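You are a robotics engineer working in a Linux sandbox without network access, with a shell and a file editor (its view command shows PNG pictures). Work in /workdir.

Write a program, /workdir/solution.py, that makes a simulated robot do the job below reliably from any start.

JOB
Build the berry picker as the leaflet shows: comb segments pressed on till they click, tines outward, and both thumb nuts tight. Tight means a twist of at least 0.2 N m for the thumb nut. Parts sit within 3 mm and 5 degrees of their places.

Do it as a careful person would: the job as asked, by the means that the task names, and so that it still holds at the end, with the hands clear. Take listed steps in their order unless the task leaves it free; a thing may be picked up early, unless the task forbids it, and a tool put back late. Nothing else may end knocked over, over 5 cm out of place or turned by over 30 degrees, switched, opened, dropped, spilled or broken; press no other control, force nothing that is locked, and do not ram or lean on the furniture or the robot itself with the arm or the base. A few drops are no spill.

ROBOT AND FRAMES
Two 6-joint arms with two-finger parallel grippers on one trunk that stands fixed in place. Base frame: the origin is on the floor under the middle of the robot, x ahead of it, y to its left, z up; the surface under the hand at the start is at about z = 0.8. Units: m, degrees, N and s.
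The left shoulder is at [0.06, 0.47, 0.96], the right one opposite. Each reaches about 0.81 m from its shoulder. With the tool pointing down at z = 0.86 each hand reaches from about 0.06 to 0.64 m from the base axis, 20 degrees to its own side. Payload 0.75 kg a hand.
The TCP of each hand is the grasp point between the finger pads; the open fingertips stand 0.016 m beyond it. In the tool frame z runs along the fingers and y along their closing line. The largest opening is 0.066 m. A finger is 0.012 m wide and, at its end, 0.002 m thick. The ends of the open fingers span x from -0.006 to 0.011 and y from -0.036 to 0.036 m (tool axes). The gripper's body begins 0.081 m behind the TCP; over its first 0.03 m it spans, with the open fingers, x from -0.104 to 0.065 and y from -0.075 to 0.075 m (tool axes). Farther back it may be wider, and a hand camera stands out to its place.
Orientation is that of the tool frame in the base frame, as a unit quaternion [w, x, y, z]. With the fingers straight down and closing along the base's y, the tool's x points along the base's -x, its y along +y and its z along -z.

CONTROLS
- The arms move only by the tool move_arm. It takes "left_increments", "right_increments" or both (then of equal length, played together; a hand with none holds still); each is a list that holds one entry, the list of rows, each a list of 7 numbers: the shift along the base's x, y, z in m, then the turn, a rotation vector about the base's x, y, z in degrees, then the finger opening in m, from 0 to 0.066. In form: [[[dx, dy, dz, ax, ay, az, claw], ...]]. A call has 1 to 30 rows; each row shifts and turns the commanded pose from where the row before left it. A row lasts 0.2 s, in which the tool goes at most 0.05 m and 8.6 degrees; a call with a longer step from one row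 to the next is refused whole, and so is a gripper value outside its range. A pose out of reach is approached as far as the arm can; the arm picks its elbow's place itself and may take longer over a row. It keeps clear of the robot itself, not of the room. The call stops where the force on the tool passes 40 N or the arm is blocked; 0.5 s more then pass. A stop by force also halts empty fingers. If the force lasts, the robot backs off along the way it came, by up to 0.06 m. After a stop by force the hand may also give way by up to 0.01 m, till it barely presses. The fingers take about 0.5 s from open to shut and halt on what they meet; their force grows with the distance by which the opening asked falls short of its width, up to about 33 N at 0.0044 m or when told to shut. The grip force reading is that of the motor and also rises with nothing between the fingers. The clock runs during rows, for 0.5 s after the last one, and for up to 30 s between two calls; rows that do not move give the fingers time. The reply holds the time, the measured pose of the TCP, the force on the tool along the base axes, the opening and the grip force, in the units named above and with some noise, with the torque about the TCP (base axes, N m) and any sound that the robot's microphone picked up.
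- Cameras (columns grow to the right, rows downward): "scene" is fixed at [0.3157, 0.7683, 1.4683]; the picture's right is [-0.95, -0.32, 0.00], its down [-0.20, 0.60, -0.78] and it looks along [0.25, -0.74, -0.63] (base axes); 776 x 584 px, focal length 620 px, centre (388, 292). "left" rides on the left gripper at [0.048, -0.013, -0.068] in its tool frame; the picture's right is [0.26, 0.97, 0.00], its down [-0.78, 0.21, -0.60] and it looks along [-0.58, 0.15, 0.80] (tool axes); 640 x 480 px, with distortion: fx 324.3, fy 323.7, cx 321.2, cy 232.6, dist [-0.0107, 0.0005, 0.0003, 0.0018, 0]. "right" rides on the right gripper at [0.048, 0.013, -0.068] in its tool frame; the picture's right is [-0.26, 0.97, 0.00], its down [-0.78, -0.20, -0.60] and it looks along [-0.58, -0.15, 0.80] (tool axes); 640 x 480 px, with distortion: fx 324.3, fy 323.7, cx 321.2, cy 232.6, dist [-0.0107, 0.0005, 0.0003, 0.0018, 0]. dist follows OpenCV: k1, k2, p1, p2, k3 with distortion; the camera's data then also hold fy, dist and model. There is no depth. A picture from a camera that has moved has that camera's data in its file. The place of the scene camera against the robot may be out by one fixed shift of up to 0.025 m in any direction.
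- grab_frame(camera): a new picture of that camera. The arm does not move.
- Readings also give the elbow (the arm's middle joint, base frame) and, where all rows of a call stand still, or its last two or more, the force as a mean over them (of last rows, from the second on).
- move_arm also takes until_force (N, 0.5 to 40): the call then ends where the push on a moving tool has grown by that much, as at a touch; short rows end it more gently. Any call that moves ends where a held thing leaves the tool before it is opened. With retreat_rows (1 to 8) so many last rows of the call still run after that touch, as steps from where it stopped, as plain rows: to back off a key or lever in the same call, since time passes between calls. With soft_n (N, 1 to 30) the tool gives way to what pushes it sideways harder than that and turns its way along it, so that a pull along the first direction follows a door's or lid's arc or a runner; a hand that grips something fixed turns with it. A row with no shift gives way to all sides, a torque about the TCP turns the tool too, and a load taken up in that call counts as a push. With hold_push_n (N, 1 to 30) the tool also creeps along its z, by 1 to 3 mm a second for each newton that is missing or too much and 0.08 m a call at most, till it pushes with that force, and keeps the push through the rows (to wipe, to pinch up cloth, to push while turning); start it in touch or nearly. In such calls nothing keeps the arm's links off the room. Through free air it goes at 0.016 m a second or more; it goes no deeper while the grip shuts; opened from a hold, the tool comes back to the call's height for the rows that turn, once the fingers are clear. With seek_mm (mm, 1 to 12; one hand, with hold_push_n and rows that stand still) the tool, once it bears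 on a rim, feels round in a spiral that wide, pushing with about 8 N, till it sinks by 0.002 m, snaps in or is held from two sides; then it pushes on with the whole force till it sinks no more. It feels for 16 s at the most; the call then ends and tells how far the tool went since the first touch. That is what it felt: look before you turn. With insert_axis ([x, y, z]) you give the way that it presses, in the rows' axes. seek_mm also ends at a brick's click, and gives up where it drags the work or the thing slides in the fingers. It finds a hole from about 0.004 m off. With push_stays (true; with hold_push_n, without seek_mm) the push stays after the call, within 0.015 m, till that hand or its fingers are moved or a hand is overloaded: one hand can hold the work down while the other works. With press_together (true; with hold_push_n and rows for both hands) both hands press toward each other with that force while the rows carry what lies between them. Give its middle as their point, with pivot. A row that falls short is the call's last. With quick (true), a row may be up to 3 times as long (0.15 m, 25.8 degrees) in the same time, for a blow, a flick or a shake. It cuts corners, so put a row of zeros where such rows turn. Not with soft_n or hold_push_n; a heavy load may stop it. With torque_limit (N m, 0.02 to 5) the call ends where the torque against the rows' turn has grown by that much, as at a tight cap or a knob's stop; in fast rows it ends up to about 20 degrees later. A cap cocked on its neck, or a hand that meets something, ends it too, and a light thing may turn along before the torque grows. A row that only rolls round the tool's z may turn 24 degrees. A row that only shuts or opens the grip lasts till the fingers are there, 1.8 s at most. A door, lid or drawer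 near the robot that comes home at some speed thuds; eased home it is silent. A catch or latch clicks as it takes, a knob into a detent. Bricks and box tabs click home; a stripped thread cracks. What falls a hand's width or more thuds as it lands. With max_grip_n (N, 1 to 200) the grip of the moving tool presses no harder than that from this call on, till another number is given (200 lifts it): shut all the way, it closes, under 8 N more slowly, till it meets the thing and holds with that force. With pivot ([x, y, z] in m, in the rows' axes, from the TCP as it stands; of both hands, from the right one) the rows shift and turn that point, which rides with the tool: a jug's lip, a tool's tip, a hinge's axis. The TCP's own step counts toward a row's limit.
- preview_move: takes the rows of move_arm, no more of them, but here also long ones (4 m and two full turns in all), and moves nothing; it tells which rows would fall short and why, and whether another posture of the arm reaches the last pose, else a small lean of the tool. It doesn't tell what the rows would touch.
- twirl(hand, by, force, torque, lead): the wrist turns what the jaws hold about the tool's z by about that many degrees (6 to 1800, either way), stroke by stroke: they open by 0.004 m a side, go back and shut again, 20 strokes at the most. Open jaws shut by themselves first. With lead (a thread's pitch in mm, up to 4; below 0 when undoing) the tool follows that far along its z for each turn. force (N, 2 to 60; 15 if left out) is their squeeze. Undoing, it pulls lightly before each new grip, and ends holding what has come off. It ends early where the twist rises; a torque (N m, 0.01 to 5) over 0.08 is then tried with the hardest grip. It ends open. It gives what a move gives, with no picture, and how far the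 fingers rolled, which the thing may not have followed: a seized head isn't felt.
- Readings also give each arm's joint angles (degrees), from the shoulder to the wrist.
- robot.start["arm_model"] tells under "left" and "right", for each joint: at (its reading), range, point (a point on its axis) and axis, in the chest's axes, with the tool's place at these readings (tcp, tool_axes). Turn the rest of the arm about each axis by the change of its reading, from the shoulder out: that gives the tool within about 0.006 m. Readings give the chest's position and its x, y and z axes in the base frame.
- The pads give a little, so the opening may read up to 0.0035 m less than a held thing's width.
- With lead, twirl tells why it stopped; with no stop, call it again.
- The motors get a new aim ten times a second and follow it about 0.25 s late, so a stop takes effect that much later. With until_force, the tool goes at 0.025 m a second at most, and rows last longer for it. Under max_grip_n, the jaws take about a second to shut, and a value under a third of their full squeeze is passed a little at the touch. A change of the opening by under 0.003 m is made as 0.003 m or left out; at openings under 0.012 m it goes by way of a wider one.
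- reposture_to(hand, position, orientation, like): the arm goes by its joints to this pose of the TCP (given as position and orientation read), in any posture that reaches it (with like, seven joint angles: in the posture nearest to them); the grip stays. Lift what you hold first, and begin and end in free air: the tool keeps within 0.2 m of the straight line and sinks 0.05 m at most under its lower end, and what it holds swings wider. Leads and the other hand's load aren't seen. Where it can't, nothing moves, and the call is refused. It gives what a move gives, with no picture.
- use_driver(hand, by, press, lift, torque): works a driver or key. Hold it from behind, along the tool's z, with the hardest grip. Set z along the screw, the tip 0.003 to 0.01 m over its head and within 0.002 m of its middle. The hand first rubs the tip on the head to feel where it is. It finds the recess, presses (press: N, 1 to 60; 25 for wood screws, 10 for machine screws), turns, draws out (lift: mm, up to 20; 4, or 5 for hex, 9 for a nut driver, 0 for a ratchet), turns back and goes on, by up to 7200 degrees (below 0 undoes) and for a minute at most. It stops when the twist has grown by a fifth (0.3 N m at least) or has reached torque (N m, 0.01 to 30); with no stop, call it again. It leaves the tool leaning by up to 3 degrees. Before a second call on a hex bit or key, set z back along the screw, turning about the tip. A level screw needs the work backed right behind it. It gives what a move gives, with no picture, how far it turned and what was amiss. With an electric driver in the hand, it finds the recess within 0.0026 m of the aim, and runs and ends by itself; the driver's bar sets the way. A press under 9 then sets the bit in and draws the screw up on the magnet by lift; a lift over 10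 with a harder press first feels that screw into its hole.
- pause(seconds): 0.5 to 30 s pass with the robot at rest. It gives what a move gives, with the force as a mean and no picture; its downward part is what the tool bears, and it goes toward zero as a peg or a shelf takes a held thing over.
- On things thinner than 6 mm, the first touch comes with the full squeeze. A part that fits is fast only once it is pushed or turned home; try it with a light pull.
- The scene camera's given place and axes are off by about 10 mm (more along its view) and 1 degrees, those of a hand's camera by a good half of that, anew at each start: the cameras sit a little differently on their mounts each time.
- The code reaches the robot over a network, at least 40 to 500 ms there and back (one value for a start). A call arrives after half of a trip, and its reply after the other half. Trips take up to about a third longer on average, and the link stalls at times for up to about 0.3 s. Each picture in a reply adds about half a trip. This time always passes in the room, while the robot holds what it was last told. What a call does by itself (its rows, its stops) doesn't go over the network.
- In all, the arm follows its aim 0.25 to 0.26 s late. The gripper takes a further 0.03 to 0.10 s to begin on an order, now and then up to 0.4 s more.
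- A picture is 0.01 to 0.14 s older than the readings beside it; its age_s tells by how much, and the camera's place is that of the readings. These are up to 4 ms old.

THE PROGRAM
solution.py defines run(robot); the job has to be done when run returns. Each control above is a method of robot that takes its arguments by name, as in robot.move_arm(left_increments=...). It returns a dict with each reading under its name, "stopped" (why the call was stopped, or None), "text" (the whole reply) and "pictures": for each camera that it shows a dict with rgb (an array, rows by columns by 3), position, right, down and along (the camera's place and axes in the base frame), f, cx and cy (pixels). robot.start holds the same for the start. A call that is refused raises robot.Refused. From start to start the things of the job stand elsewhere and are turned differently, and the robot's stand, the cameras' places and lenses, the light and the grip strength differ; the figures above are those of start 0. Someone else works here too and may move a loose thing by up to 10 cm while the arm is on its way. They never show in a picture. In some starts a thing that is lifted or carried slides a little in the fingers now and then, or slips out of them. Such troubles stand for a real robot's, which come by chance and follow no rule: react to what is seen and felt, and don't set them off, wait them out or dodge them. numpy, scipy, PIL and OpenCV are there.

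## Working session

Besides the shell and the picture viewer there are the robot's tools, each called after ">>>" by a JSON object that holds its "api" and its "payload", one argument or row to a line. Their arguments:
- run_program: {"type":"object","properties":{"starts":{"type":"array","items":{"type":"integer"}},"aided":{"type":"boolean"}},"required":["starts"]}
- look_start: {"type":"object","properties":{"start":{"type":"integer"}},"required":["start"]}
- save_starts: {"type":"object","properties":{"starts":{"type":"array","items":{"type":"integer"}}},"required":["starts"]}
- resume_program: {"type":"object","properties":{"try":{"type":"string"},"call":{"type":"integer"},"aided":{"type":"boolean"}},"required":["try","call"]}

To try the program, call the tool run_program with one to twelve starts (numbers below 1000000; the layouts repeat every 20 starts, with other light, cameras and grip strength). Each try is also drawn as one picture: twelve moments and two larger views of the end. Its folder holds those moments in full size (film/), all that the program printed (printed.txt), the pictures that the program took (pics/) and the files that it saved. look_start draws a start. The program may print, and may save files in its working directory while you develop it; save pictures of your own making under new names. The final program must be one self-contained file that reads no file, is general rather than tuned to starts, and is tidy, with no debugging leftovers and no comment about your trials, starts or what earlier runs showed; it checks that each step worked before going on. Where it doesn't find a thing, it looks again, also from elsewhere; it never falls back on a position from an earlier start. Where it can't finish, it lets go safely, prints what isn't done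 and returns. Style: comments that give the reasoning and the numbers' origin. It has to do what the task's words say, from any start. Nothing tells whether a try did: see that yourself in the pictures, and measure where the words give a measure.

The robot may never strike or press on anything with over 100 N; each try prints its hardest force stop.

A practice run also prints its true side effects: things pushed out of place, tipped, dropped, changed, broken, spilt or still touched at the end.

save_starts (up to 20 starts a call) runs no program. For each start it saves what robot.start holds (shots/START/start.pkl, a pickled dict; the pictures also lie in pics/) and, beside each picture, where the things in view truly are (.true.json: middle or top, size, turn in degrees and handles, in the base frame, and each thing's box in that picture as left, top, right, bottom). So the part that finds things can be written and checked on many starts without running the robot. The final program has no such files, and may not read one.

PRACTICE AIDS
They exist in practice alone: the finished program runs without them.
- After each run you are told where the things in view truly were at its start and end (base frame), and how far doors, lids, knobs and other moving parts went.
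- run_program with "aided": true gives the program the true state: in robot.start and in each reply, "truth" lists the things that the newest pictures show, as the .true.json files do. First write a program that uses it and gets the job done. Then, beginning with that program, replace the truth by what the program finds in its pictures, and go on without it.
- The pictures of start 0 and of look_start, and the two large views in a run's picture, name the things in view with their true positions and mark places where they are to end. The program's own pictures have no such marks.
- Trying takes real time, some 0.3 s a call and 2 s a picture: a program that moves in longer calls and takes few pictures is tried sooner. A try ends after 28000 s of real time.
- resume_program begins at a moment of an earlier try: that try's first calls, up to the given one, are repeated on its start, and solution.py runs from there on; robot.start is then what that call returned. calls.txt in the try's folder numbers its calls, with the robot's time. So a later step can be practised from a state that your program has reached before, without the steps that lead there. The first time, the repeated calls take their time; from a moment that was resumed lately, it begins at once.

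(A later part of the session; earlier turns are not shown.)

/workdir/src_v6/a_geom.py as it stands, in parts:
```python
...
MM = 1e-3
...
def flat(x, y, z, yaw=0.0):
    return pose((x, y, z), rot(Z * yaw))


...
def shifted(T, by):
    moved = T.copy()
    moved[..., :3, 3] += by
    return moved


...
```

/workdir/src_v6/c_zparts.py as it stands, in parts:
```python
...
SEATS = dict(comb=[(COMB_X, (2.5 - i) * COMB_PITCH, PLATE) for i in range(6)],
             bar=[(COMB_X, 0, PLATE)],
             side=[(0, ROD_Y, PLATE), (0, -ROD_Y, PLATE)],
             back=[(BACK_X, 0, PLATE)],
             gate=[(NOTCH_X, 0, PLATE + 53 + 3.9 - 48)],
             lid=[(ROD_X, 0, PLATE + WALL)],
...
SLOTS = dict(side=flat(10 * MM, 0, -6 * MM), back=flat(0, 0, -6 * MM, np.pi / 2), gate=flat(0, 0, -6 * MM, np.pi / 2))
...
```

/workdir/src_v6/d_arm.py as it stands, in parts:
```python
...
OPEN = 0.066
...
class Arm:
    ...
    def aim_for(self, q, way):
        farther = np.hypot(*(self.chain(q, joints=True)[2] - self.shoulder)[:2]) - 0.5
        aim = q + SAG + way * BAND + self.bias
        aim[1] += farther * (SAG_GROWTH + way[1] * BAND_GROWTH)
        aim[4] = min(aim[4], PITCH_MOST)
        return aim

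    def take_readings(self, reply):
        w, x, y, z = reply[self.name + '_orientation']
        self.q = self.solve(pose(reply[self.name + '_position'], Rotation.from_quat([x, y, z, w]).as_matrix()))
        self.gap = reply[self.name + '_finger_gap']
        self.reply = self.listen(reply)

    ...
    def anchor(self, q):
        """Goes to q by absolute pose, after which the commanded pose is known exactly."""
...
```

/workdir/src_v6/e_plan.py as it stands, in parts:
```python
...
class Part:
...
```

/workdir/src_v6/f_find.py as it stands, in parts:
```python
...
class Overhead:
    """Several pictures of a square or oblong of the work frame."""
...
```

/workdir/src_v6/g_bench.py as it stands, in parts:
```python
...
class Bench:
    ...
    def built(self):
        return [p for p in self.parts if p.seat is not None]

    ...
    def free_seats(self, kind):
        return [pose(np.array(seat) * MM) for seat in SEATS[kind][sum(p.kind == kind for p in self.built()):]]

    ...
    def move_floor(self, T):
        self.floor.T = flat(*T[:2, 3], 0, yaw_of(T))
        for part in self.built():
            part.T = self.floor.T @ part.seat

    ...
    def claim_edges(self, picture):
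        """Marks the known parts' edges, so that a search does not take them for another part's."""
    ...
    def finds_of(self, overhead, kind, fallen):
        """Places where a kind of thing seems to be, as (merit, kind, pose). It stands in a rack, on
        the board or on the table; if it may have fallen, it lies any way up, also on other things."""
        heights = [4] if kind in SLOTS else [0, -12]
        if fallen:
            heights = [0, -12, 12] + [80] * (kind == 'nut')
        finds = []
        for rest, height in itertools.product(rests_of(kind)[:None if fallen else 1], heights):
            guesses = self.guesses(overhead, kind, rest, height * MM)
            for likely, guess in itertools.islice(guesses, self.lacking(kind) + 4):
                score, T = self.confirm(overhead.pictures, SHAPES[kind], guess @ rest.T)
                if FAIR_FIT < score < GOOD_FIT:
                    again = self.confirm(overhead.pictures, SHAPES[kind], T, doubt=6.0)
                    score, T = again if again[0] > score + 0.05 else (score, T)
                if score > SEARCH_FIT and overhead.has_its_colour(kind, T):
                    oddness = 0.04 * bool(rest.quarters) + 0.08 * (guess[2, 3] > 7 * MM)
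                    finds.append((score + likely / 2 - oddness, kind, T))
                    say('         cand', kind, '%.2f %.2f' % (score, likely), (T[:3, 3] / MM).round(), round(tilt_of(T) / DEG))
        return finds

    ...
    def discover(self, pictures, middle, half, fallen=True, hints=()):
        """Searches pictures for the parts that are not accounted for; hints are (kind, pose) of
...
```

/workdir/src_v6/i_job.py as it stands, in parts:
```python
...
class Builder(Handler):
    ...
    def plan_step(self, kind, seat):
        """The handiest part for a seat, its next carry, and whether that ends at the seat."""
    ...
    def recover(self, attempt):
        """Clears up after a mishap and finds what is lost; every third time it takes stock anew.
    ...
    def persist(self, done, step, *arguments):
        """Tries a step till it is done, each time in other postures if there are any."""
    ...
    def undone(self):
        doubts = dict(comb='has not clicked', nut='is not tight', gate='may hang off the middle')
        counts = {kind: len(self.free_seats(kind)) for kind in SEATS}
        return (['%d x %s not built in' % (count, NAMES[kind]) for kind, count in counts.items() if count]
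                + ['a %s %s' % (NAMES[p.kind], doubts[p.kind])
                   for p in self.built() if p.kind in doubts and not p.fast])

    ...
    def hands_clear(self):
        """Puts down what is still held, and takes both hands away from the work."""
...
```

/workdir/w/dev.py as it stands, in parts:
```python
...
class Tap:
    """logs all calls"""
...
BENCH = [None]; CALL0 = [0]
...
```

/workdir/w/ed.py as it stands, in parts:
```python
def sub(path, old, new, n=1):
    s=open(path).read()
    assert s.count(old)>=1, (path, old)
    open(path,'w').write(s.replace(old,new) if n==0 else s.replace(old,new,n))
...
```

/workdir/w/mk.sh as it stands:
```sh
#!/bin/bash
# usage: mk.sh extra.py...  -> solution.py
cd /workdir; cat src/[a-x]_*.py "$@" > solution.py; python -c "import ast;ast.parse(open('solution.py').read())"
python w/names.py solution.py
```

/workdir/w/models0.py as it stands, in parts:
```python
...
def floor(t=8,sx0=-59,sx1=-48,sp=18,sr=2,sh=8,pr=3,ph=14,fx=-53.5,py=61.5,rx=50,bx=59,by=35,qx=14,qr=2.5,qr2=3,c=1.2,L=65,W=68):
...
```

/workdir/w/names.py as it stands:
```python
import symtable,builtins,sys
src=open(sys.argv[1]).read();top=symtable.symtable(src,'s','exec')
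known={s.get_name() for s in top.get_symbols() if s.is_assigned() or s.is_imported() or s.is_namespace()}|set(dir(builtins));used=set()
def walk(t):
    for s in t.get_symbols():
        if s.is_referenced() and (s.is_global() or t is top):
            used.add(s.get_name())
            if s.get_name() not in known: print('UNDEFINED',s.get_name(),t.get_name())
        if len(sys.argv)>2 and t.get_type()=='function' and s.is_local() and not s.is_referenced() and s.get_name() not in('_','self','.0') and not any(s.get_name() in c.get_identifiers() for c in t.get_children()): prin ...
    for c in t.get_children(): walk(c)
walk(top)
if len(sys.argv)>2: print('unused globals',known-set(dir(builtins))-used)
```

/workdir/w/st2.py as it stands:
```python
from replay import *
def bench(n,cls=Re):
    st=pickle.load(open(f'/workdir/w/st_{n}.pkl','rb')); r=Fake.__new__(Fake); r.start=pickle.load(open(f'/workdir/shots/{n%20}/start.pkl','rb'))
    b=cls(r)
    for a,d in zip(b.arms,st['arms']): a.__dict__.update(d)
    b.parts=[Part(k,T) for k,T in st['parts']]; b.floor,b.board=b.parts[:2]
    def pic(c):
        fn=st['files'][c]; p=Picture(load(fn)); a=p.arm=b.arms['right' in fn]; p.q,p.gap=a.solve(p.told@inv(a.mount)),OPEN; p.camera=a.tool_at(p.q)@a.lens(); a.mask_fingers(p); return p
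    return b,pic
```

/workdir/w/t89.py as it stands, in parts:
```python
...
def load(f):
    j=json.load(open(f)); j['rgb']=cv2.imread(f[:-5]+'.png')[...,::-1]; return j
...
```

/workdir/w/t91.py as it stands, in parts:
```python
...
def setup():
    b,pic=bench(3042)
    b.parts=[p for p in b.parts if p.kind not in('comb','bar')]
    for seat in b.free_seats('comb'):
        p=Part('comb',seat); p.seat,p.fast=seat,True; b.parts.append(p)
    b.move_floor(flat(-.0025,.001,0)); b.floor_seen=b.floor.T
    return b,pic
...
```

```bash
cd /workdir && cat w/dev.py; cat w/replay.py | head -80; ls -t w/r*.py | head -5; cat $(ls -t w/r[0-9]*.py | head -1) | cut -c1-220 | head -60; sed -n 95,175p src/h_act.py; nproc
```

```text
# ---------------- development helpers (not in the final program) ----------------
import pickle, os, time
np.set_printoptions(precision=2, suppress=True, linewidth=200)
SC = np.r_[[MM] * 3, [DEG] * 3]
class Tap:
    """logs all calls"""
    def __init__(s, robot):
        s.r = robot; s.start = robot.start; s.Refused = robot.Refused; s.calls = []; s.truth = {}; s.tag = ''
        s.note(robot.start)
    def note(s, r):
        if r.get('truth'): s.truth_now = r['truth']
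    def __getattr__(s, name):
        f = getattr(s.r, name)
        def g(**kw):
            if name == 'move_arm' and s.__dict__.get('drop') and s.drop[0] + '_increments' in kw:
                for row in kw[s.drop[0] + '_increments'][0]:
                    s.drop[1] -= 1
                    if -3 <= s.drop[1] < 0: row[6] = s.drop[2]
                if s.drop[1] < 0:
                    print('DROPPED ON PURPOSE'); s.drop = None
                    rows = list(kw.values())[0][0]; rows += [[0, 0, 0, 0, 0, 0, 0.0]] * min(4, 30 - len(rows))
            r = f(**kw); s.note(r)
            s.calls.append(dict(name=name, kw=kw, tag=s.tag, r={k: ({c: {a: b for a, b in p.items() if a != 'rgb'} for c, p in v.items()} if k == 'pictures' else v) for k, v in r.items()}))
            return r
        return g
def true_pose(t):
    n = t['name']; T = flat(*t['centre'], (t.get('yaw', 0) + 90) * DEG)
    off = {'picker floor': (0, 0, -47), 'comb segment': (38.5, 0, -9), 'clamp bar': (0, 0, -14), 'picker side': (0, 0, -31), 'picker back': (0, 0, -31),
           'berry gate': (0, 0, -26), 'handle plate': (0, 0, -26), 'thumb nut': (0, 0, -8)}.get(n, (0, 0, -9))
    return T @ pose(np.array(off) * MM)
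def truths(tr, name): return [true_pose(t) for t in tr if t['name'] == name]
def brief(r):
    return ' | '.join(l for l in r['text'].split('\n') if not any(k in l for k in ('_position', '_orientation', '_moment', 'joint angles', '_elbow', 'chest ', 'joints allow', '_gripper_force', '_finger_gap', '_wrist_force', '_mean force')))
KIND={'comb segment':'comb','clamp bar':'bar','picker side':'side','picker back':'back','berry gate':'gate','handle plate':'lid','thumb nut':'nut','picker floor':'floor'}
def say(*a): print(*a)
def note(name, f, step): print('   fit %s %.2f n%d/%d' % (name, f.score, f.firm, f.count), (step / SC).round(1))
PICS = []
_photo = Arm.photo
def _p(s):
    p = _photo(s); b = BENCH[0]
    d = dict(p.__dict__); d.update(rgb=cv2.imencode('.png', p.rgb.astype(np.uint8), [cv2.IMWRITE_PNG_COMPRESSION, 1])[1], smooth=None, claimed=None, free=np.packbits(p.free), camera=None, errors=s.errors, base=s.base, arm=s.name, tool=s.tool_at(p.q), lens=s.lens(), call=len(s.robot.calls) + CALL0[0],
        hold=(s.load.kind, s.hold) if s.load else None, parts=[(x.kind, x.T, x.seat) for x in b.parts if x is not s.load], truth=getattr(s.robot, 'truth_now', None))
    with open('pics%02d.pkl' % (len(PICS) // 45), 'ab') as f: pickle.dump(d, f)
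    PICS.append(1); print('  [pic %d call %d]' % (len(PICS) - 1, d['call']))
    return p
Arm.photo = _p
BENCH = [None]; CALL0 = [0]
def checkpoint(b, tag=''):
    n = len(b.robot.calls) + CALL0[0]
    st = dict(n=n, arms=[{k: v for k, v in a.__dict__.items() if k not in ('robot', 'load', 'carry')} for a in b.arms], load=[b.parts.index(a.load) if a.load else None for a in b.arms],
              parts=[{k: v for k, v in p.__dict__.items() if k != 'shape'} for p in b.parts], extra={k: v for k, v in b.__dict__.items() if k not in ('robot', 'arms', 'parts', 'floor', 'board')})
    pickle.dump(st, open('ck_%d.pkl' % n, 'wb')); print('CHECKPOINT', n, tag, time.strftime('%H:%M:%S'), 'cpu %.0f' % time.process_time(), 't', b.arms[0].reply['time_s'], b.arms[1].reply['time_s'])
def restore(cls, robot, path):
    st = pickle.load(open('/workdir/runs/' + path, 'rb')); b = cls.__new__(cls); b.robot = robot; b.parts = []; b.arms = []; CALL0[0] = st['n']
    for d in [d for d in st['parts'] if d['kind'] in SHAPES]:
        p = Part(d['kind'], d['T']); p.__dict__.update(d); b.parts.append(p)
    for d, l in zip(st['arms'], st['load']):
        a = Arm.__new__(Arm); a.shunned = []; a.carry = None; a.__dict__.update(d); a.robot = robot; a.load = None if l is None else b.parts[l]; b.arms.append(a)
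    b.floor = b.parts[0]; b.board = [p for p in b.parts if p.kind == 'board'][0]; b.__dict__.update(st['extra']); BENCH[0] = b
    return b
def true_layout(b, i):
    import json
    T = {}
    for c in ['scene', 'left', 'right']:
        for t in json.load(open(f'/workdir/shots/{i}/pics/000_{c}.true.json'))['things']: T[(t['name'], tuple(t['centre']))] = t
    F = truths(T.values(), 'picker floor')[0]; b.F = F
    b.parts += [Part(KIND[t['name']], inv(F) @ true_pose(t)) for t in T.values() if t['name'] in KIND and t['name'] != 'picker floor']
    b.board = Part('board', flat(.02, 0, 0))
    b.parts += [b.board, Part('surroundings', flat(.02, 0, 0))] + [Part('rack', p.T @ SLOTS[p.kind]) for p in b.parts if p.kind in SLOTS]
    return F
def report(b):
    tr = getattr(b.robot, 'truth_now', [])
    F = truths(tr, 'picker floor')
    if F: print('TRUTH floor', between(b.F, F[0])[[0, 1, 5]] / SC[[0, 1, 5]], [(KIND[t['name']], *(between(F[0], true_pose(t))[[0, 1, 2]] / MM).round(1).tolist(), round(yaw_of(inv(F[0]) @ true_pose(t)) / DEG), t['tilt']) for t in tr if t['name'] in KIND and t['name'] != 'picker floor' and np.abs(between(F[0], true_pose(t))[:2]).max() < .08])

def quiet(f):
    """the tool's reply shows the tail of the prints, so they go to a file of their own"""
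    def run(robot):
        import sys, traceback
        out = sys.stdout; sys.stdout = open('log.txt', 'w', buffering=1)
        try: f(robot)
        except Exception: traceback.print_exc(file=sys.stdout)
        finally:
            sys.stdout = out; print(''.join(open('log.txt').readlines()[-3:])[-500:])
    return run

def auto_restore(cls, robot):
    import glob
    s = os.getcwd().split('start')[-1]
    for f in sorted(glob.glob(f'/workdir/runs/*_start{s}/ck_*.pkl'), reverse=True):
        n = f.split('ck_')[-1][:-4]
        try: L = [l.split() for l in open(os.path.dirname(f) + '/calls.txt')]
        except OSError: continue
        if any(l[0] == n and abs(float(l[1]) - robot.start['time_s']) < .06 for l in L):
            print('restored', f); return restore(cls, robot, f.split('runs/')[1])
    raise SystemExit('no checkpoint')

def nut_report(b, arm):
    tr = getattr(b.robot, 'truth_now', [])
    print('      truth', [(t['centre'], t['yaw'], t['tilt']) for t in tr if t['name'] == 'thumb nut' and t['centre'][2] > .85], [(t['centre'][:2], t['yaw']) for t in tr if t['name'] == 'picker floor'])


def on_trouble(b):
    b.robot.grab_frame(camera='scene')
    print('TRUE', [(KIND.get(t['name'], t['name']), *(apply(inv(b.F), t['centre']) / MM).round().tolist(), t.get('yaw'), t.get('tilt')) for t in b.robot.truth_now if t['name'] in KIND or 'block' in t['name']] if hasattr(b, 'F') else '')
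    checkpoint(b, 'trouble')
    b.troubles = getattr(b, 'troubles', 0) + 1
    if b.troubles > 7: raise SystemExit('too many troubles')


# replays get_ready on the pictures of an unaided run
from eng import *
import eng, sys, json, time
def load(f):
    d=json.load(open(f)); d['rgb']=cv2.imread(f[:-5]+'.png')[...,::-1].copy(); return d
class Out(BaseException): pass
class Fake:
    def __init__(s,run,most=999):
        n=int(run.split('start')[-1]); s.start=pickle.load(open(f'/workdir/shots/{n%20}/start.pkl','rb'))
        for c in ('left','right'): s.start['pictures'][c]=load(f'{run}/pics/000_{c}.json')
        s.files=sorted([f for f in glob.glob(run+'/pics/*.json') if '/000_' not in f and 'true' not in f and 'scene' not in f],key=lambda f:int(f.split('/')[-1].split('_')[0]))[:most]
    def grab_frame(s,camera):
        if not s.files or camera not in s.files[0].split('/')[-1]: raise Out()
        return dict(pictures={camera:load(s.files.pop(0))})
class Re(Builder):
    def travel(s,arm,q):
        way=plan_way(arm,q,s.besides()); s.last=(arm,way); arm.q=q; arm.gap=arm.grip-.0001
ALL=[]
def ph(s):
    p=plain_photo(s); s.q=p.q; ALL.append(p); return p
Arm.photo=ph
Arm.anchor=lambda s,q:setattr(s,"q",q)
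def replay(run,most=999):
    n=int(run.split('start')[-1]); r=Fake(run,most)
    if os.path.exists(f'/workdir/shots/{n}/start.pkl'): r.start=pickle.load(open(f'/workdir/shots/{n}/start.pkl','rb'))
    else: r.start=pickle.load(open(f'/workdir/shots/{n%20}/start.pkl','rb'))
    b=Re(r); ALL.clear()
    try: b.get_ready()
    except Out: print('out of pictures')
    return b
if __name__=='__main__':
    b=replay(sys.argv[1]); arm,way=b.last
    print([(p.kind,(p.T[:3,3]/MM).round().tolist()) for p in b.parts])
    print(arm.name); [print((arm.tool_at(q)[:3,3]/MM).round(), arm.chain(q)[:3,3],(q/DEG).round()) for q in way]
    pickle.dump([(p.rgb,p.camera) for p in ALL],open('/tmp/all.pkl','wb'))
w/r20.py
w/r19.py
w/replay.py
w/r18.py
w/r17.py


@quiet
def run(robot):
    robot = Tap(robot); n = int(os.getcwd().split('start')[-1]); print(time.strftime('%H:%M:%S')); print(robot.start['text'])
    st = pickle.load(open(f'/workdir/w/st_{n}.pkl', 'rb'))
    b = BENCH[0] = Builder.__new__(Builder); b.robot = robot; b.arms = []; b.chance = np.random.default_rng(0)
    for d in st['arms']:
        a = Arm.__new__(Arm); a.__dict__.update(d); a.robot = robot; a.q = a.aim = a.park; a.reply = dict(time_s=0); b.arms.append(a)
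    b.parts = [Part(k, T) for k, T in st['parts'] if k not in ('comb', 'bar', 'side')]; b.floor, b.board = b.parts[:2]; b.F = pose((.425, .055, .815))
    for kind, count in (('comb', 6), ('bar', 1), ('side', 1)):
        for seat in b.free_seats(kind)[:count]:
            p = Part(kind, seat); p.seat, p.fast = seat, True; b.parts.append(p)
    b.move_floor(flat(-.015, -.038, 0, 2 * DEG)); b.floor_seen = b.floor.T
    a = b.arms[0]; a.take_readings(robot.pause(seconds=0.5))
    p = Part('side', pickle.load(open('/workdir/w/side3013.pkl', 'rb'))); b.parts.append(p)
    print('part in tool', apply(inv(a.tool) @ p.T, p.shape.middle) / MM); a.photo(); robot.grab_frame(camera='scene')
    a.anchor(a.aim_for(a.q, np.zeros(6))); b.withdraw()
    for halt in (8, 15, 8, 15, 8, 15):
        if halt == 8:
            c = plan_righting(b.arms, b.station(p), b.board.T, b.spaces()); tool = c.start @ c.grasp.T; ip = inv(p.T) @ tool
        print('HALT', halt, c.grasp.lean); a.grip = OPEN
        b.go(a, a.park); b.go(a, raised(a, a.joints_for(tool), tool[2, 3] + 55 * MM)); b.sight_loose(a, a.photo(), p, 4.0)
        for k in range(3):
            t = b.come_down(a, p, ip, halt * MM, 0, False)
            if a.tool[2, 3] - t[2, 3] < 4 * MM: break
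        b.withdraw(); a.shunned = [a.q]

    def let_go(self, arm):
        self.squeeze(arm, arm.gap + 11 * MM)
        arm.line(shifted(arm.tool, Z * 40 * MM), shift=8 * MM)

    def drag(self, arm, way):
        """Slides what the fingers grip over the board, bearing on it lightly.
        Returns the shift and turn that the hand has made."""
        before = arm.tool
        arm.line(shifted(before, way - Z * 3 * MM), shift=6 * MM, rest=2)
        arm.relax()
        say('   DRAG', way / MM, (arm.tool[:3, 3] - before[:3, 3]) / MM)
        return flat(*arm.tool[:2, 3], 0, yaw_of(arm.tool @ inv(before))) @ flat(*-before[:2, 3], 0)

    def touch(self, arm, tool, corner):
        """Sets the shut fingertips down on something."""
        self.squeeze(arm, 0.0)
        ramp = arm.ramp(tool, corner)
        arm.poise(ramp, RAMP)
        arm.ease_down(ramp, RAMP, -2 * MM)

    def push_out(self, part):
        """A part that no hand can grip where it lies is pushed into the open by the fingertips."""
        way, (arm, tool, corner) = plan_pushing(self.arms, part, self.board, self.besides(part), self.chance)
        say('DRAW OUT', part.kind, arm.name, apply(tool, corner) / MM, way / MM)
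        arm.grip = 0.02
        self.go(arm, arm.joints_for(shifted(tool, Z * STOPOVER_RISE)))
        self.touch(arm, tool, corner)
        arm.push(2.5, corner)
        arm.bear_along(arm.joints_for(glide(arm.tool, shifted(arm.tool, way), 5 * MM)), 2.5, corner)
        say('   PUSHED TO', apply(arm.tool, corner) / MM, arm.reply[arm.name + '_wrist_force'])
        arm.relax()
        arm.line(shifted(arm.tool, -tool[:3, 2] * 15 * MM), shift=5 * MM)
        self.lift(arm, 30 * MM)
        self.find_again(part)

    def check_reach(self, arm, tool):
        """A part that has turned in the fingers may call for a pose that the plan did not foresee."""
        q = arm.joints_for(tool)
        too_near = arm_room(arm, q, round(arm.gap, 3), self.besides()) < -3 * MM
        if too_near or q[2] < ELBOW_LEAST - 6 * DEG or q[4] > PITCH_MOST or abs(q[5]) > ROLL_MOST:
            raise Trouble('the %s sits too crooked in the fingers' % arm.load.kind)

    def put_down(self, arm, T, anyhow=False):
        """Sets the held part down at T. With anyhow it lets go also where the part is borne too
        early, and leaves it to be examined."""
        part = arm.load
        self.check_reach(arm, T @ inv(arm.hold))
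        self.go(arm, arm.joints_for(shifted(T @ inv(arm.hold), Z * STOPOVER_RISE)))
        self.sight_load(arm, arm.photo())
        tool = T @ inv(arm.hold)
        self.check_reach(arm, tool)
        ramp = arm.ramp(tool, TIP)
        arm.poise(ramp, RAMP)
        arm.ease_down(ramp, RAMP, -3 * MM)
        say('   put down', between(tool, arm.tool) / SC)
        if arm.tool[2, 3] - tool[2, 3] > 6 * MM and not anyhow:
            raise Trouble('the %s meets something before it is down' % part.kind)
        arm.relax()
        reached = arm.tool @ arm.hold
        part.T = pose(np.r_[reached[:2, 3], T[2, 3]], rot(Z * yaw_of(reached @ inv(T))) @ T[:3, :3])
        part.lost, arm.load = anyhow, None
        self.let_go(arm)

    def set_aside(self, arm):
        """Puts the held part on whatever free spot suits the way it sits in the fingers."""
        for rest in rests_of(arm.load.kind):
            spots, prices = free_spots(rest, self.board.T, self.besides() + self.spaces())
            spots = (spots[:, None] @ twins(arm.load.kind)[:None if rest.quarters else 1]).reshape(-1, 4, 4)
            tools = spots @ inv(arm.hold)
            costs = (strain(arm, tools, 85 * DEG) + 5 * np.repeat(prices, len(spots) // max(len(prices), 1))
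                     + 3 * np.linalg.norm(tools[:, :3, 3] - arm.tool[:3, 3], axis=1) + self.chance.random(len(spots)))
            for i in np.argsort(costs)[:min(np.isfinite(costs).sum(), 500)]:
                if arm_room(arm, arm.joints_for(tools[i]), round(arm.gap + 12 * MM, 3), self.besides()) > 0:
                    return self.put_down(arm, spots[i], anyhow=True)
        raise Trouble('there is no place to put the %s down' % arm.load.kind)

    def gauge(self, arm, seat, sure=False):
        """Looks at the held part and the floor in one picture, so that the arm's errors drop out.
        Returns the tool's pose that brings the part to its seat. Down among its like a part may not
        stand out, so it has to be seen only if sure is set."""
2
```

```bash
cd /workdir && cat keep/051_start3042/printed.txt | cut -c1-200; sed -n 215,260p keep/051_start3042/calls.txt | cut -c1-160; ls runs; ls keep/051_start3042; tail -25 solution.py; cat w/final.py
```

```text
In its place: comb segment
In its place: comb segment
In its place: comb segment
In its place: comb segment
In its place: comb segment
In its place: comb segment
Trying again: the clamp bar has slipped out of the fingers
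Trying again: the clamp bar is not where it was
Trying again: no bar can be brought to its place
Trying again: no bar can be brought to its place
Trying again: no bar can be brought to its place
Trying again: no bar can be brought to its place
Trying again: the right arm was stopped on its way
Trying again: the left arm was stopped on its way
Trying again: the clamp bar is not between the fingers
Giving up: a step has gone wrong 9 times
Not done: 1 x clamp bar not built in; 2 x side not built in; 1 x back not built in; 1 x gate not built in; 1 x handle plate not built in; 2 x thumb nut not built in
215 406.4 s reposture_to
216 407.4 s reposture_to
217 408.4 s reposture_to
218 409.8 s move_arm
219 412.1 s move_arm
220 412.4 s grab_frame
221 417.9 s move_arm
222 418.2 s grab_frame
223 420.3 s move_arm
224 421.3 s reposture_to
225 422.6 s reposture_to
226 425.2 s move_arm
227 431.4 s move_arm
228 431.6 s grab_frame
229 434.1 s move_arm
230 434.4 s grab_frame
231 436.2 s move_arm
232 436.5 s grab_frame
233 454.6 s move_arm
234 457.2 s move_arm
235 461.7 s move_arm
236 461.9 s grab_frame
237 465.0 s move_arm
238 465.3 s grab_frame
239 468.0 s move_arm
240 468.2 s grab_frame
241 470.9 s move_arm
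242 471.1 s grab_frame
243 476.5 s move_arm
244 480.4 s move_arm
245 480.7 s grab_frame
246 483.8 s move_arm
247 484.0 s grab_frame
248 487.1 s move_arm
249 487.4 s grab_frame
250 490.7 s move_arm
251 490.9 s grab_frame
252 512.9 s move_arm
253 513.2 s grab_frame
254 520.4 s move_arm
255 522.3 s move_arm
256 522.5 s grab_frame
257 544.1 s move_arm
258 544.4 s grab_frame
259 549.1 s move_arm
260 549.3 s grab_frame
002_start0
003_start0
004_start7
005_start10
005_start2
006_start2
007_start2
008_start2
009_start2
009_start7
010_start2
010_start7
011_start2
011_start7
012_start7
013_start7
014_start2
014_start6
015_start6
016_start2
017_start6
018_start6
019_start6
020_start6
021_start6
022_start6
023_start6
024_start6
025_start6
026_start6
027_start20
027_start21
027_start23
027_start24
027_start25
027_start27
027_start28
027_start29
027_start31
027_start32
027_start34
027_start35
028_start40
028_start41
028_start42
028_start43
028_start44
028_start45
028_start47
028_start48
028_start52
028_start53
028_start54
028_start55
029_start40
029_start47
029_start53
030_start53
031_start60
031_start61
031_start63
031_start64
031_start65
031_start67
031_start69
031_start72
031_start73
031_start74
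031_start75
031_start79
032_start82
032_start83
032_start86
032_start88
032_start89
032_start90
032_start91
032_start94
032_start95
032_start96
032_start97
032_start98
033_start96
034_start96
035_start100
035_start101
035_start102
035_start103
035_start104
035_start105
035_start106
035_start107
035_start108
035_start110
035_start112
035_start114
036_start100
036_start101
036_start102
036_start103
036_start104
036_start105
036_start106
036_start107
036_start108
036_start110
036_start112
036_start114
037_start120
037_start121
037_start124
037_start125
037_start127
037_start130
037_start132
037_start133
037_start134
037_start135
037_start137
037_start139
038_start140
038_start141
038_start145
038_start146
038_start147
038_start149
038_start150
038_start152
038_start154
038_start155
038_start156
038_start158
039_start147
040_start1001
040_start1002
040_start1003
040_start1004
040_start1005
040_start1008
040_start1010
040_start1011
040_start1013
040_start1015
040_start1017
040_start1019
041_start2000
041_start2006
041_start2007
041_start2009
041_start2012
041_start2014
041_start2016
041_start2018
041_start2021
041_start2025
041_start2030
041_start2035
042_start161
042_start164
042_start165
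042_start169
042_start172
042_start174
042_start2018
043_start180
043_start182
043_start183
043_start185
043_start187
043_start188
043_start190
043_start191
043_start193
043_start196
043_start197
043_start199
044_start200
044_start201
044_start202
044_start203
044_start204
044_start205
044_start208
044_start210
044_start212
044_start215
044_start217
044_start219
045_start3000
045_start3001
045_start3002
045_start3003
045_start3004
045_start3005
045_start3006
045_start3007
045_start3008
045_start3009
045_start3010
045_start3011
047_start3006
047_start3012
047_start3013
047_start3014
047_start3015
047_start3016
047_start3017
047_start3018
047_start3019
047_start3020
047_start3021
047_start3026
048_start3013
049_start3013
050_start3013
050_start3015
050_start3027
050_start3028
050_start3029
050_start3030
050_start3031
050_start3032
050_start3033
050_start3034
050_start3035
050_start3036
051_start3035
051_start3037
051_start3038
051_start3039
051_start3040
051_start3041
051_start3042
051_start3043
051_start3044
051_start3045
051_start3046
calls.txt
film
film.png
pics
printed.txt
    def hands_clear(self):
        """Puts down what is still held, and takes both hands away from the work."""
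        for attempt in range(4):
            try:
                self.withdraw()
                for arm in self.arms:
                    if arm.load:
                        (self.set_aside if attempt < 2 else self.lower_and_release)(arm)
                for arm in self.arms:
                    self.travel(arm, arm.park)
                return
            except Trouble as trouble:
                print('While clearing the hands:', trouble)


def run(robot):
    builder = Builder(robot)
    try:
        builder.get_ready()
        builder.build()
    except Exception as error:      # whatever it is, the hands have to let go safely
        print('Giving up:', error)
    builder.hands_clear()
    undone = builder.undone()
    print('Not done: ' + '; '.join(undone) if undone else 'The berry picker is built.')
import ast, glob, re
src = open('/workdir/src/y_head.txt').read() + '\n\n\n'.join(open(f).read().strip('\n') for f in sorted(glob.glob('/workdir/src/[a-z]_*.py'))) + '\n'
DEV = {'say', 'note', 'report', 'checkpoint', 'nut_report', 'on_trouble'}
def dev(s): return isinstance(s, ast.Expr) and isinstance(s.value, ast.Call) and getattr(s.value.func, 'id', None) in DEV
drop = set()
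for n in ast.walk(ast.parse(src)):
    if dev(n): drop |= set(range(n.lineno, n.end_lineno + 1))
L = src.split('\n')
for i in drop: assert re.match(r'\s*((if .*|else): )?(%s)\(' % '|'.join(DEV), L[i - 1]), L[i - 1]
out = '\n'.join(l for i, l in enumerate(L, 1) if i not in drop).replace('Refused as e:', 'Refused:')
out = re.sub(r'\n{4,}', '\n\n\n', out)
ast.parse(out)
open(__import__('sys').argv[1], 'w').write(out)
print(len(out.split('\n')), 'lines; too long:', [i for i, l in enumerate(out.split('\n'), 1) if len(l) > 120])
```

```bash
cd /workdir/w && cat ed.py | head -20; cat eng.py | head -20; python - <<'E'
from ed import *
sub(G, """        the board or on the table; if it may have fallen, it lies any way up, also on other things.\"\"\"
        heights = [4] if kind in SLOTS else [0, -12]
        if fallen:
            heights = [0, -12, 12] + [80] * (kind == 'nut')
""", """        the board or on the table. If it may have fallen, it lies any way up, also on a flat part
        (12 mm up), on the comb segments (26 mm) or, a nut, on the handle plate (80 mm).\"\"\"
        heights = [4] if kind in SLOTS else [0, -12]
        if fallen:
            heights = [0, -12, 12, 26] + [80] * (kind == 'nut')
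""")
E
cat > t92.py <<'E'
from t91 import *
b,pic=setup(); P=[pic(c) for c in (228,230,232)]
seat=b.floor.T@b.free_seats('bar')[0]
t=time.time()
b.discover(P,seat[:2,3],(.22,.22),hints=[('bar',seat)])
print(time.time()-t)
o=Overhead(P,seat[:2,3],(.22,.22))
for p in P: b.claim_edges(p)
for k in SEATS:
    print('phantoms',k); b.finds_of(o,k,True)
print(b.plan_step('bar',b.free_seats('bar')[0]))
E
timeout 250 python t92.py
```

```text
def sub(path, old, new, n=1):
    s=open(path).read()
    assert s.count(old)>=1, (path, old)
    open(path,'w').write(s.replace(old,new) if n==0 else s.replace(old,new,n))
def span(path, a, b, new):
    s=open(path).read(); i=s.index(a); j=s.index(b,i) if b else len(s)
    open(path,'w').write(s[:i]+new+s[j:])
A,B,C,CZ,D,E,F,G,H=['/workdir/src/%s.py'%n for n in 'a_geom b_shape c_pic c_zparts d_arm e_plan f_find g_bench h_act'.split()]
I='/workdir/src/i_job.py'
import glob,os,pickle
for f in sorted(glob.glob('/workdir/src/[a-x]_*.py')): exec(compile(open(f).read(),f,'exec'))
np.set_printoptions(precision=2,suppress=True,linewidth=200)
def draw(pic,items,scale=2,crop=None,img=None):
    im=cv2.resize(pic.rgb[:,:,::-1].astype(np.uint8),None,fx=scale,fy=scale,interpolation=cv2.INTER_CUBIC)
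    allp=[]
    for k,(sh,T) in enumerate(items):
        keep,pts,px,n,rim=visible_edges(pic,sh,T,[x for j,x in enumerate(items) if j!=k])
        allp.append(px)
        for p,nn,r in zip(px,n,rim):
            q=(p+0.5)*scale-0.5;t=nn[::-1]*(1,-1)*2
            cv2.line(im,tuple(((q-t)*16).astype(int)),tuple(((q+t)*16).astype(int)),(255,255,0) if r else (255,0,255),1,cv2.LINE_AA,4)
    if crop is not None:
        allp=np.vstack(allp[:1]); c=(allp.min(0)+allp.max(0))/2*scale if len(allp) else np.array([320,240])*scale
        x=int(np.clip(c[0]-crop[0]/2,0,im.shape[1]-crop[0]));y=int(np.clip(c[1]-crop[1]/2,0,im.shape[0]-crop[1]))
        im=im[y:y+crop[1],x:x+crop[0]]
    return im
def mont(a,n=3,name='/workdir/w/a.png'):
    a=list(a)
    while len(a)%n: a.append(a[0]*0)
         cand bar 0.41 0.83 [-54.  -2.  26.] 1
found bar 0.75 [-54.  -2.  26.] 1 1
12.161653757095337
phantoms comb
phantoms bar
phantoms side
phantoms back
phantoms gate
phantoms lid
phantoms nut
         cand nut 0.69 0.96 [ -40. -120.   -0.] 0
         cand nut 0.69 0.29 [ -40. -120.    0.] 0
         cand nut 0.72 0.95 [ -40. -122.   16.] 177
(<eng.Part object at 0x7f5b3403e850>, <eng.Carry object at 0x7f5b31870050>, True)
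```

```bash
cd /workdir && sed -n 1,94p src/h_act.py; grep -n "def way_in" -A14 src/*.py; grep -n "ENTRY" src/*.py | head; grep -n "def resting" -A25 src/*.py
```

```text
# ---------------------------------------------------------------------------
# Handling: picking, putting down, building in and tightening.
# ---------------------------------------------------------------------------
RAMP, HOVER = 17 * MM, 5 * MM       # above an entry: where the slide down begins, and its last halt
# A nut slides onto its rod till it is 6 mm above the plate; the thread is M6.
NUT_TRAVEL, NUT_PITCH = 6 * MM, 1 * MM
NUT_LIFT = 1.5 * MM                 # keeps the leaning fingertips off the plate
NUT_PUSH = 3                        # N, so that the thread catches and the floor stays put
# N m: a twist that stands out from the joints' friction, the 0.2 asked for with a margin for
# that friction, and about the most that the pads pass on before they slip.
SEATING_TWIST, TIGHT_TWIST, FULL_TWIST = 0.14, 0.26, 0.32


class Handler(Bench):
    misses = 0      # picks that have failed in a row

    def squeeze(self, arm, opening):
        arm.grip = min(round(opening, 3), OPEN)
        arm.send([arm.aim] * 2)

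    def has_hold(self, arm, grasp):
        """The pads give, so the opening reads up to 3.5 mm less than the part's width."""
        return -4 * MM < arm.gap - grasp.width < 2 * MM

    def come_down(self, arm, part, in_part, halt, aside, feels):
        """Looks at a part from just above it and lowers the open fingers round it, with a halt at
        which the arm's miss is made good. Returns the tool's pose that the grasp calls for."""
        arm.line(arm.ramp(part.T @ in_part, TIP)(halt + 12 * MM), shift=10 * MM, rest=2)
        tool = self.sight_loose(arm, arm.photo(), part, 1.5) @ in_part
        # Both tips are to reach the board, although a lying gate slopes by some 3 degrees on its axle.
        if feels and abs(tool[2, 1]) < 5 * DEG:
            level = rot(np.cross(Z, tool[:3, 1]) * tool[2, 1]) @ tool[:3, :3]
            tool = pose(apply(tool, TIP) - level @ TIP - Z * 1.5 * MM, level)
        ramp = arm.ramp(shifted(tool, tool[:3, 1] * aside), TIP)
        arm.poise(ramp, halt + 12 * MM)
        arm.step_down(ramp, halt)
        say('   hover', between(ramp(halt), arm.tool) / SC, arm.reply[arm.name + '_wrist_force'], (arm.q - arm.joints_for(ramp(halt))) / DEG)
        arm.adapt(ramp(halt))
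        arm.step_down(ramp, 0)
        say('   at part', between(ramp(0), arm.tool) / SC, arm.reply[arm.name + '_wrist_force'], (arm.q - arm.joints_for(ramp(0))) / DEG)
        return tool

    def take_hold(self, part, carry):
        """Looks at a part from two heights, comes down on it and shuts the fingers."""
        arm, grasp = carry.arm, carry.grasp
        tool = carry.start @ grasp.T
        in_part = inv(part.T) @ tool
        arm.grip = OPEN
        self.go(arm, raised(arm, arm.joints_for(tool), tool[2, 3] + 55 * MM))
        self.sight_loose(arm, arm.photo(), part, 4.0)
        arm.grip = grasp.opening
        # Tines and a lying gate are only 4 to 5 mm high, so the tips feel for the board.
        feels = grasp.price > MAKESHIFT or (part.kind == 'gate' and rest_of(part).quarters)
        # A lying side or back leaves the open fingers 2 mm each. So they halt clear above it, and if
        # one of them lands on it all the same, they try a little to either side.
        halt, asides = (15, (0, 0, 1.5, -1.5, 3, -3)) if grasp.width > OPEN - 8 * MM else (8, (0,))
        for aside in asides:
            tool = self.come_down(arm, part, in_part, halt * MM, aside * MM, feels)
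            if arm.tool[2, 3] - tool[2, 3] < 4 * MM:
                break
        else:
            raise Missing(part, 'is not met by the fingers as it should be')
        if feels:
            arm.push(2.5, TIP)
        self.squeeze(arm, 0.0)
        say('   gap', arm.gap, grasp.width)
        if not self.has_hold(arm, grasp):
            self.squeeze(arm, max(grasp.opening, arm.gap + 8 * MM))
            raise Missing(part, 'is not between the fingers')
        # The pads have drawn the part into their middle and turned it square to them.
        pads = pose(apply(inv(grasp.T), grasp.point))
        slid = between(pads, inv(arm.tool) @ tool @ pads) * (1, 0, 1, 0, 1, 0)
        arm.load, arm.carry, arm.pressed = part, carry, False
        arm.hold = arm.taken = nudge(pads, slid) @ inv(grasp.T @ pads)

    def lift(self, arm, rise):
        """Straight up, as far as the arm reaches; a held part that is on the picker comes clear of its pegs."""
        if arm.load and room(arm.load.shape, arm.tool @ arm.hold, [self.floor, *self.built()]) < 10 * MM:
            clear = (SEATS[arm.load.kind][0][2] + WAYS_IN[arm.load.kind][0][1]) * MM
            rise = max(rise, clear - apply(arm.tool @ arm.hold, arm.load.shape.hull)[:, 2].min())
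        while rise > 0 and arm.joints_for(shifted(arm.tool, Z * rise))[2] < ELBOW_LEAST - 8 * DEG:
            rise -= 3 * MM
        if rise > 0:
            arm.line(shifted(arm.tool, Z * rise), shift=6 * MM, rest=2)

    def pick(self, part, carry):
        say('carry', part.kind, carry.arm.name, round(carry.cost, 1), 'lean', carry.grasp.lean, carry.start[:3, 3], carry.end[:3, 3])
        self.misses += 1
        self.take_hold(part, carry)
        self.misses = 0
        self.lift(carry.arm, STOPOVER_RISE)
        self.sight_load(carry.arm, carry.arm.photo())
src/e_plan.py:144:def way_in(kind, T, rider=np.eye(4)):
src/e_plan.py-145-    """The poses on a part's way to its seat at T, or those of what rides with it."""
src/e_plan.py-146-    return [T @ flat(x * MM, 0, z * MM, yaw * DEG) @ rider for x, z, yaw in WAYS_IN[kind]]
src/e_plan.py-147-
src/e_plan.py-148-
src/e_plan.py-149-class Carry:
src/e_plan.py-150-    """One hand takes a part from one pose to another."""
src/e_plan.py-151-
src/e_plan.py-152-    def __init__(self, arm, grasp, start, end, cost):
src/e_plan.py-153-        self.arm, self.grasp, self.start, self.end, self.cost = arm, grasp, start, end, cost
src/e_plan.py-154-        self.seat = None        # the end in the floor's frame, if the part is built in there
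src/e_plan.py-155-
src/e_plan.py-156-
src/e_plan.py-157-def plan_carry(arms, start, end, limit=np.inf):
src/e_plan.py-158-    """The cheapest carry from one station to another, or None."""
src/h_act.py:280:            say('   ENTRY', kind, attempt, 'loops', loop + 1, 'sunk', (-miss(0) / MM).round(1).tolist(), arm.reply[arm.name + '_wrist_force'], brief(arm.reply))
src/f_find.py:138:def resting(shape, T, parts):
src/f_find.py-139-    """The pose in which a shape settles from T: on the table, on the parts, or across their edges."""
src/f_find.py-140-    T = flat(*T[:2, 3], 0, yaw_of(T))
src/f_find.py-141-    points = np.vstack([np.linspace(corners, np.roll(corners, 2, 0), 12).reshape(-1, 3) for corners in shape.corners]
src/f_find.py-142-                       + [shape.probes])
src/f_find.py-143-    ground = np.full(len(points), SHAPES['board'].low[2])
src/f_find.py-144-    for part in parts:
src/f_find.py-145-        if np.linalg.norm(apply(part.T, part.shape.middle) - apply(T, shape.middle)) < part.shape.span + shape.span:
src/f_find.py-146-            ground = np.maximum(ground, part.shape.heights(part.T, apply(T, points)))
src/f_find.py-147-    # Its middle sinks as low as it can, by a shift and two tilts, with no point underground.
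src/f_find.py-148-    lift = np.c_[np.ones(len(points)), points[:, 1], -points[:, 0]]
src/f_find.py-149-    z, *tilt = linprog((1, 0, 0), -lift, points[:, 2] - ground, bounds=(-0.5, 0.5)).x
src/f_find.py-150-    return nudge(T, np.r_[0, 0, z, tilt, 0])
```

```bash
cd /workdir && cat > w/r21.py <<'E'


@quiet
def run(robot):
    robot = Tap(robot); n = int(os.getcwd().split('start')[-1]); print(time.strftime('%H:%M:%S')); print(robot.start['text'])
    st = pickle.load(open(f'/workdir/w/st_{n}.pkl', 'rb'))
    b = BENCH[0] = Builder.__new__(Builder); b.robot = robot; b.arms = []; b.chance = np.random.default_rng(0)
    for d in st['arms']:
        a = Arm.__new__(Arm); a.__dict__.update(d); a.robot = robot; a.q = a.aim = a.park; a.reply = dict(time_s=0); b.arms.append(a)
    b.parts = [Part(k, T) for k, T in st['parts'] if k not in ('comb', 'bar')]; b.floor, b.board = b.parts[:2]
    for seat in b.free_seats('comb'):
        p = Part('comb', seat); p.seat, p.fast = seat, True; b.parts.append(p)
    b.move_floor(flat(-.0025, .001, 0)); b.floor_seen = b.floor.T
    reply = robot.pause(seconds=0.5)
    for a in b.arms:
        a.take_readings(reply); a.anchor(a.aim_for(a.q, np.zeros(6))); a.grip = OPEN
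    seat = b.free_seats('bar')[0]
    p = Part('bar', shifted(b.floor.T @ seat, Z * 40 * MM)); p.lost = True; b.parts.append(p)
    b.recover(1)
    count = len(b.built())
    b.persist(lambda: len(b.built()) > count, b.fill_seat, 'bar', seat)
    b.hands_clear()
    print('DONE', b.undone(), time.strftime('%H:%M:%S'))
E
w/mk.sh w/dev.py w/r21.py
```

```text
(no output)
```

>>> {"api": "resume_program", "payload": {
  "try": "051_start3042",
  "call": 226,
  "aided": true
}}

```text
start 3042: the program ran to its end; ended at 582 s after 62 calls; force stops 0; side effects: none; picture: runs/052_start3042/film.png
truly, at the start (base frame, m): clamp bar middle [0.435, -0.315, 0.829], turned -90.0 degrees; picker side middle [0.505, 0.235, 0.852], turned -90.0 degrees; picker side middle [0.505, 0.175, 0.852], turned -90.0 degrees; picker back middle [0.555, -0.295, 0.852], turned -90.0 degrees; berry gate middle [0.505, -0.295, 0.847], turned -90.0 degrees; handle plate middle [0.314, -0.358, 0.84], turned -156.0 degrees; comb segment middle [0.397, 0.311, 0.824], turned 80.0 degrees; comb segment middle [0.501, 0.104, 0.824], turned 58.0 degrees; comb segment middle [0.345, 0.211, 0.824], turned -90.0 degrees; comb segment middle [0.288, 0.166, 0.824], turned -84.0 degrees; comb segment middle [0.345, 0.115, 0.824], turned -90.0 degrees; comb segment middle [0.288, -0.161, 0.824], turned -89.0 degrees; thumb nut middle [0.282, -0.089, 0.823], turned -2.0 degrees; thumb nut middle [0.25, 0.032, 0.823], turned -71.0 degrees; picker floor middle [0.425, -0.045, 0.862], turned -90.0 degrees; picker work board middle [0.445, -0.045, 0.807], turned -90.0 degrees
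truly, at the end (base frame, m): clamp bar middle [0.368, -0.044, 0.839], turned -90.0 degrees; picker side middle [0.505, 0.235, 0.852], turned -90.0 degrees; picker side middle [0.505, 0.175, 0.852], turned -90.0 degrees; picker back middle [0.555, -0.295, 0.852], turned -90.0 degrees; berry gate middle [0.505, -0.295, 0.847], turned -90.0 degrees; handle plate middle [0.314, -0.358, 0.84], turned -156.0 degrees; comb segment middle [0.33, -0.071, 0.834], turned -90.0 degrees; comb segment middle [0.33, -0.035, 0.834], turned -90.0 degrees; comb segment middle [0.33, -0.053, 0.834], turned -90.0 degrees; comb segment middle [0.33, -0.089, 0.834], turned -90.0 degrees; comb segment middle [0.33, 0.001, 0.834], turned -90.0 degrees; comb segment middle [0.33, -0.017, 0.834], turned -90.0 degrees; thumb nut middle [0.385, -0.165, 0.823], turned -13.0 degrees; thumb nut middle [0.25, 0.032, 0.823], turned -71.0 degrees; grow bag rim middle [0.429, 0.536, 0.993]; open grow bag middle [0.429, 0.536, 0.876], turned -90.0 degrees
   fit floor 0.53 n267/594 [-0.3  0.3  1.1 -0.   0.   0.1]
   INSPECT bar 0.67 0.57 n116 [-0.04  0.26  0.51 -0.2   0.27  0.06] [ 0.1   1.77  5.07  4.31  2.03 -1.01]
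DONE ['2 x side not built in', '1 x back not built in', '1 x gate not built in', '1 x handle plate not built in', '2 x thumb nut not built in'] 14:26:02
```

```bash
cd /workdir && grep -v "fit \|\[pic" runs/052_start3042/log.txt | tail -32 | cut -c1-190; python w/final.py solution.py && python w/names.py solution.py; cp solution.py w/final_v7.py; cp -r src src_v7; diff w/final_v6.py solution.py; df -h /workdir | tail -1
```

```text
chest axes: [[1.0, 0.0, 0.0], [0.0, 1.0, 0.0], [0.0, 0.0, 1.0]]
         cand bar 0.44 0.81 [-56.  -2.  26.] 3
found bar 0.77 [-56.  -2.  26.] 1 3
         cand bar 0.55 0.81 [-55.  -1.  26.] 1
found bar 0.87 [-55.  -1.  26.] 1 1
TIDY
carry nut right 0.7 lean 0 [-0.14 -0.04 -0.  ] [-0.07 -0.12  0.  ]
Trying again: the thumb nut is not where it was
TRUE 
CHECKPOINT 19 trouble 14:24:27 cpu 33 t 443.7 495.0
         cand nut 0.68 0.91 [ -40. -120.   -0.] 0
         cand nut 0.67 0.90 [ -39. -121.   15.] 179
found nut 1.14 [ -40. -120.   -0.] 6 0
      no nut 1.08 [ -39. -121.   15.] -158 179
         cand nut 0.73 0.87 [ -40. -120.   -0.] 0
         cand nut 0.63 0.77 [ -39. -118.   15.] 178
found nut 1.16 [ -40. -120.   -0.] 9 0
      no nut 0.98 [ -39. -118.   15.] 26 178
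carry bar right 0.0 lean 0 [-0.05 -0.    0.03] [-0.06  0.    0.01]
   hover [ 0.76 -0.05 -1.65 -0.19  0.33  0.13] [2.1, 0.4, 4.2] [ 0.03 -0.26  0.14  0.05 -0.26  0.15]
   at part [-1.44 -0.21  2.11  0.35 -0.39  0.17] [-1.5, -2.9, 1.1] [-0.09  0.25 -0.03  0.05  0.3   0.06]
   gap 0.0192 0.019600000000000003
   hover [0.42 0.34 0.66] [ 0.08 -0.15 -0.15]
   miss [[1.4, 0.3, 0.9], [1.1, 0.3, 0.6]]
   hover [-0.11 -0.1  -0.27] [-0.09  0.09 -0.11]
   miss [[-0.2, 0.1, -0.2], [0.1, 0.1, 0.1]]
   ENTRY bar 0 loops 2 sunk [[0.1, 0.1, 7.5], [-0.5, 0.1, 7.6]] [1.3, 1.5, 2.6] time_s: 561.6
   CHECK [[-0.2, -0.8, 6.5], [-0.6, -0.8, 6.6]]
   seat [0.24 0.23 1.21] [4.2, 4.5, 11.1] time_s: 565.0
   SEATED bar [-0.02  0.11  1.43]
   INSPECT bar 0.67 0.57 n116 [-0.04  0.26  0.51 -0.2   0.27  0.06] [ 0.1   1.77  5.07  4.31  2.03 -1.01]
DONE ['2 x side not built in', '1 x back not built in', '1 x gate not built in', '1 x handle plate not built in', '2 x thumb nut not built in'] 14:26:02
2678 lines; too long: []
1872c1872,1873
<         the board or on the table; if it may have fallen, it lies any way up, also on other things."""
---
>         the board or on the table. If it may have fallen, it lies any way up, also on a flat part
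>         (12 mm up), on the comb segments (26 mm) or, a nut, on the handle plate (80 mm)."""
1875c1876
<             heights = [0, -12, 12] + [80] * (kind == 'nut')
---
>             heights = [0, -12, 12, 26] + [80] * (kind == 'nut')
/dev/vda        252G   19G   63G  24% /
```

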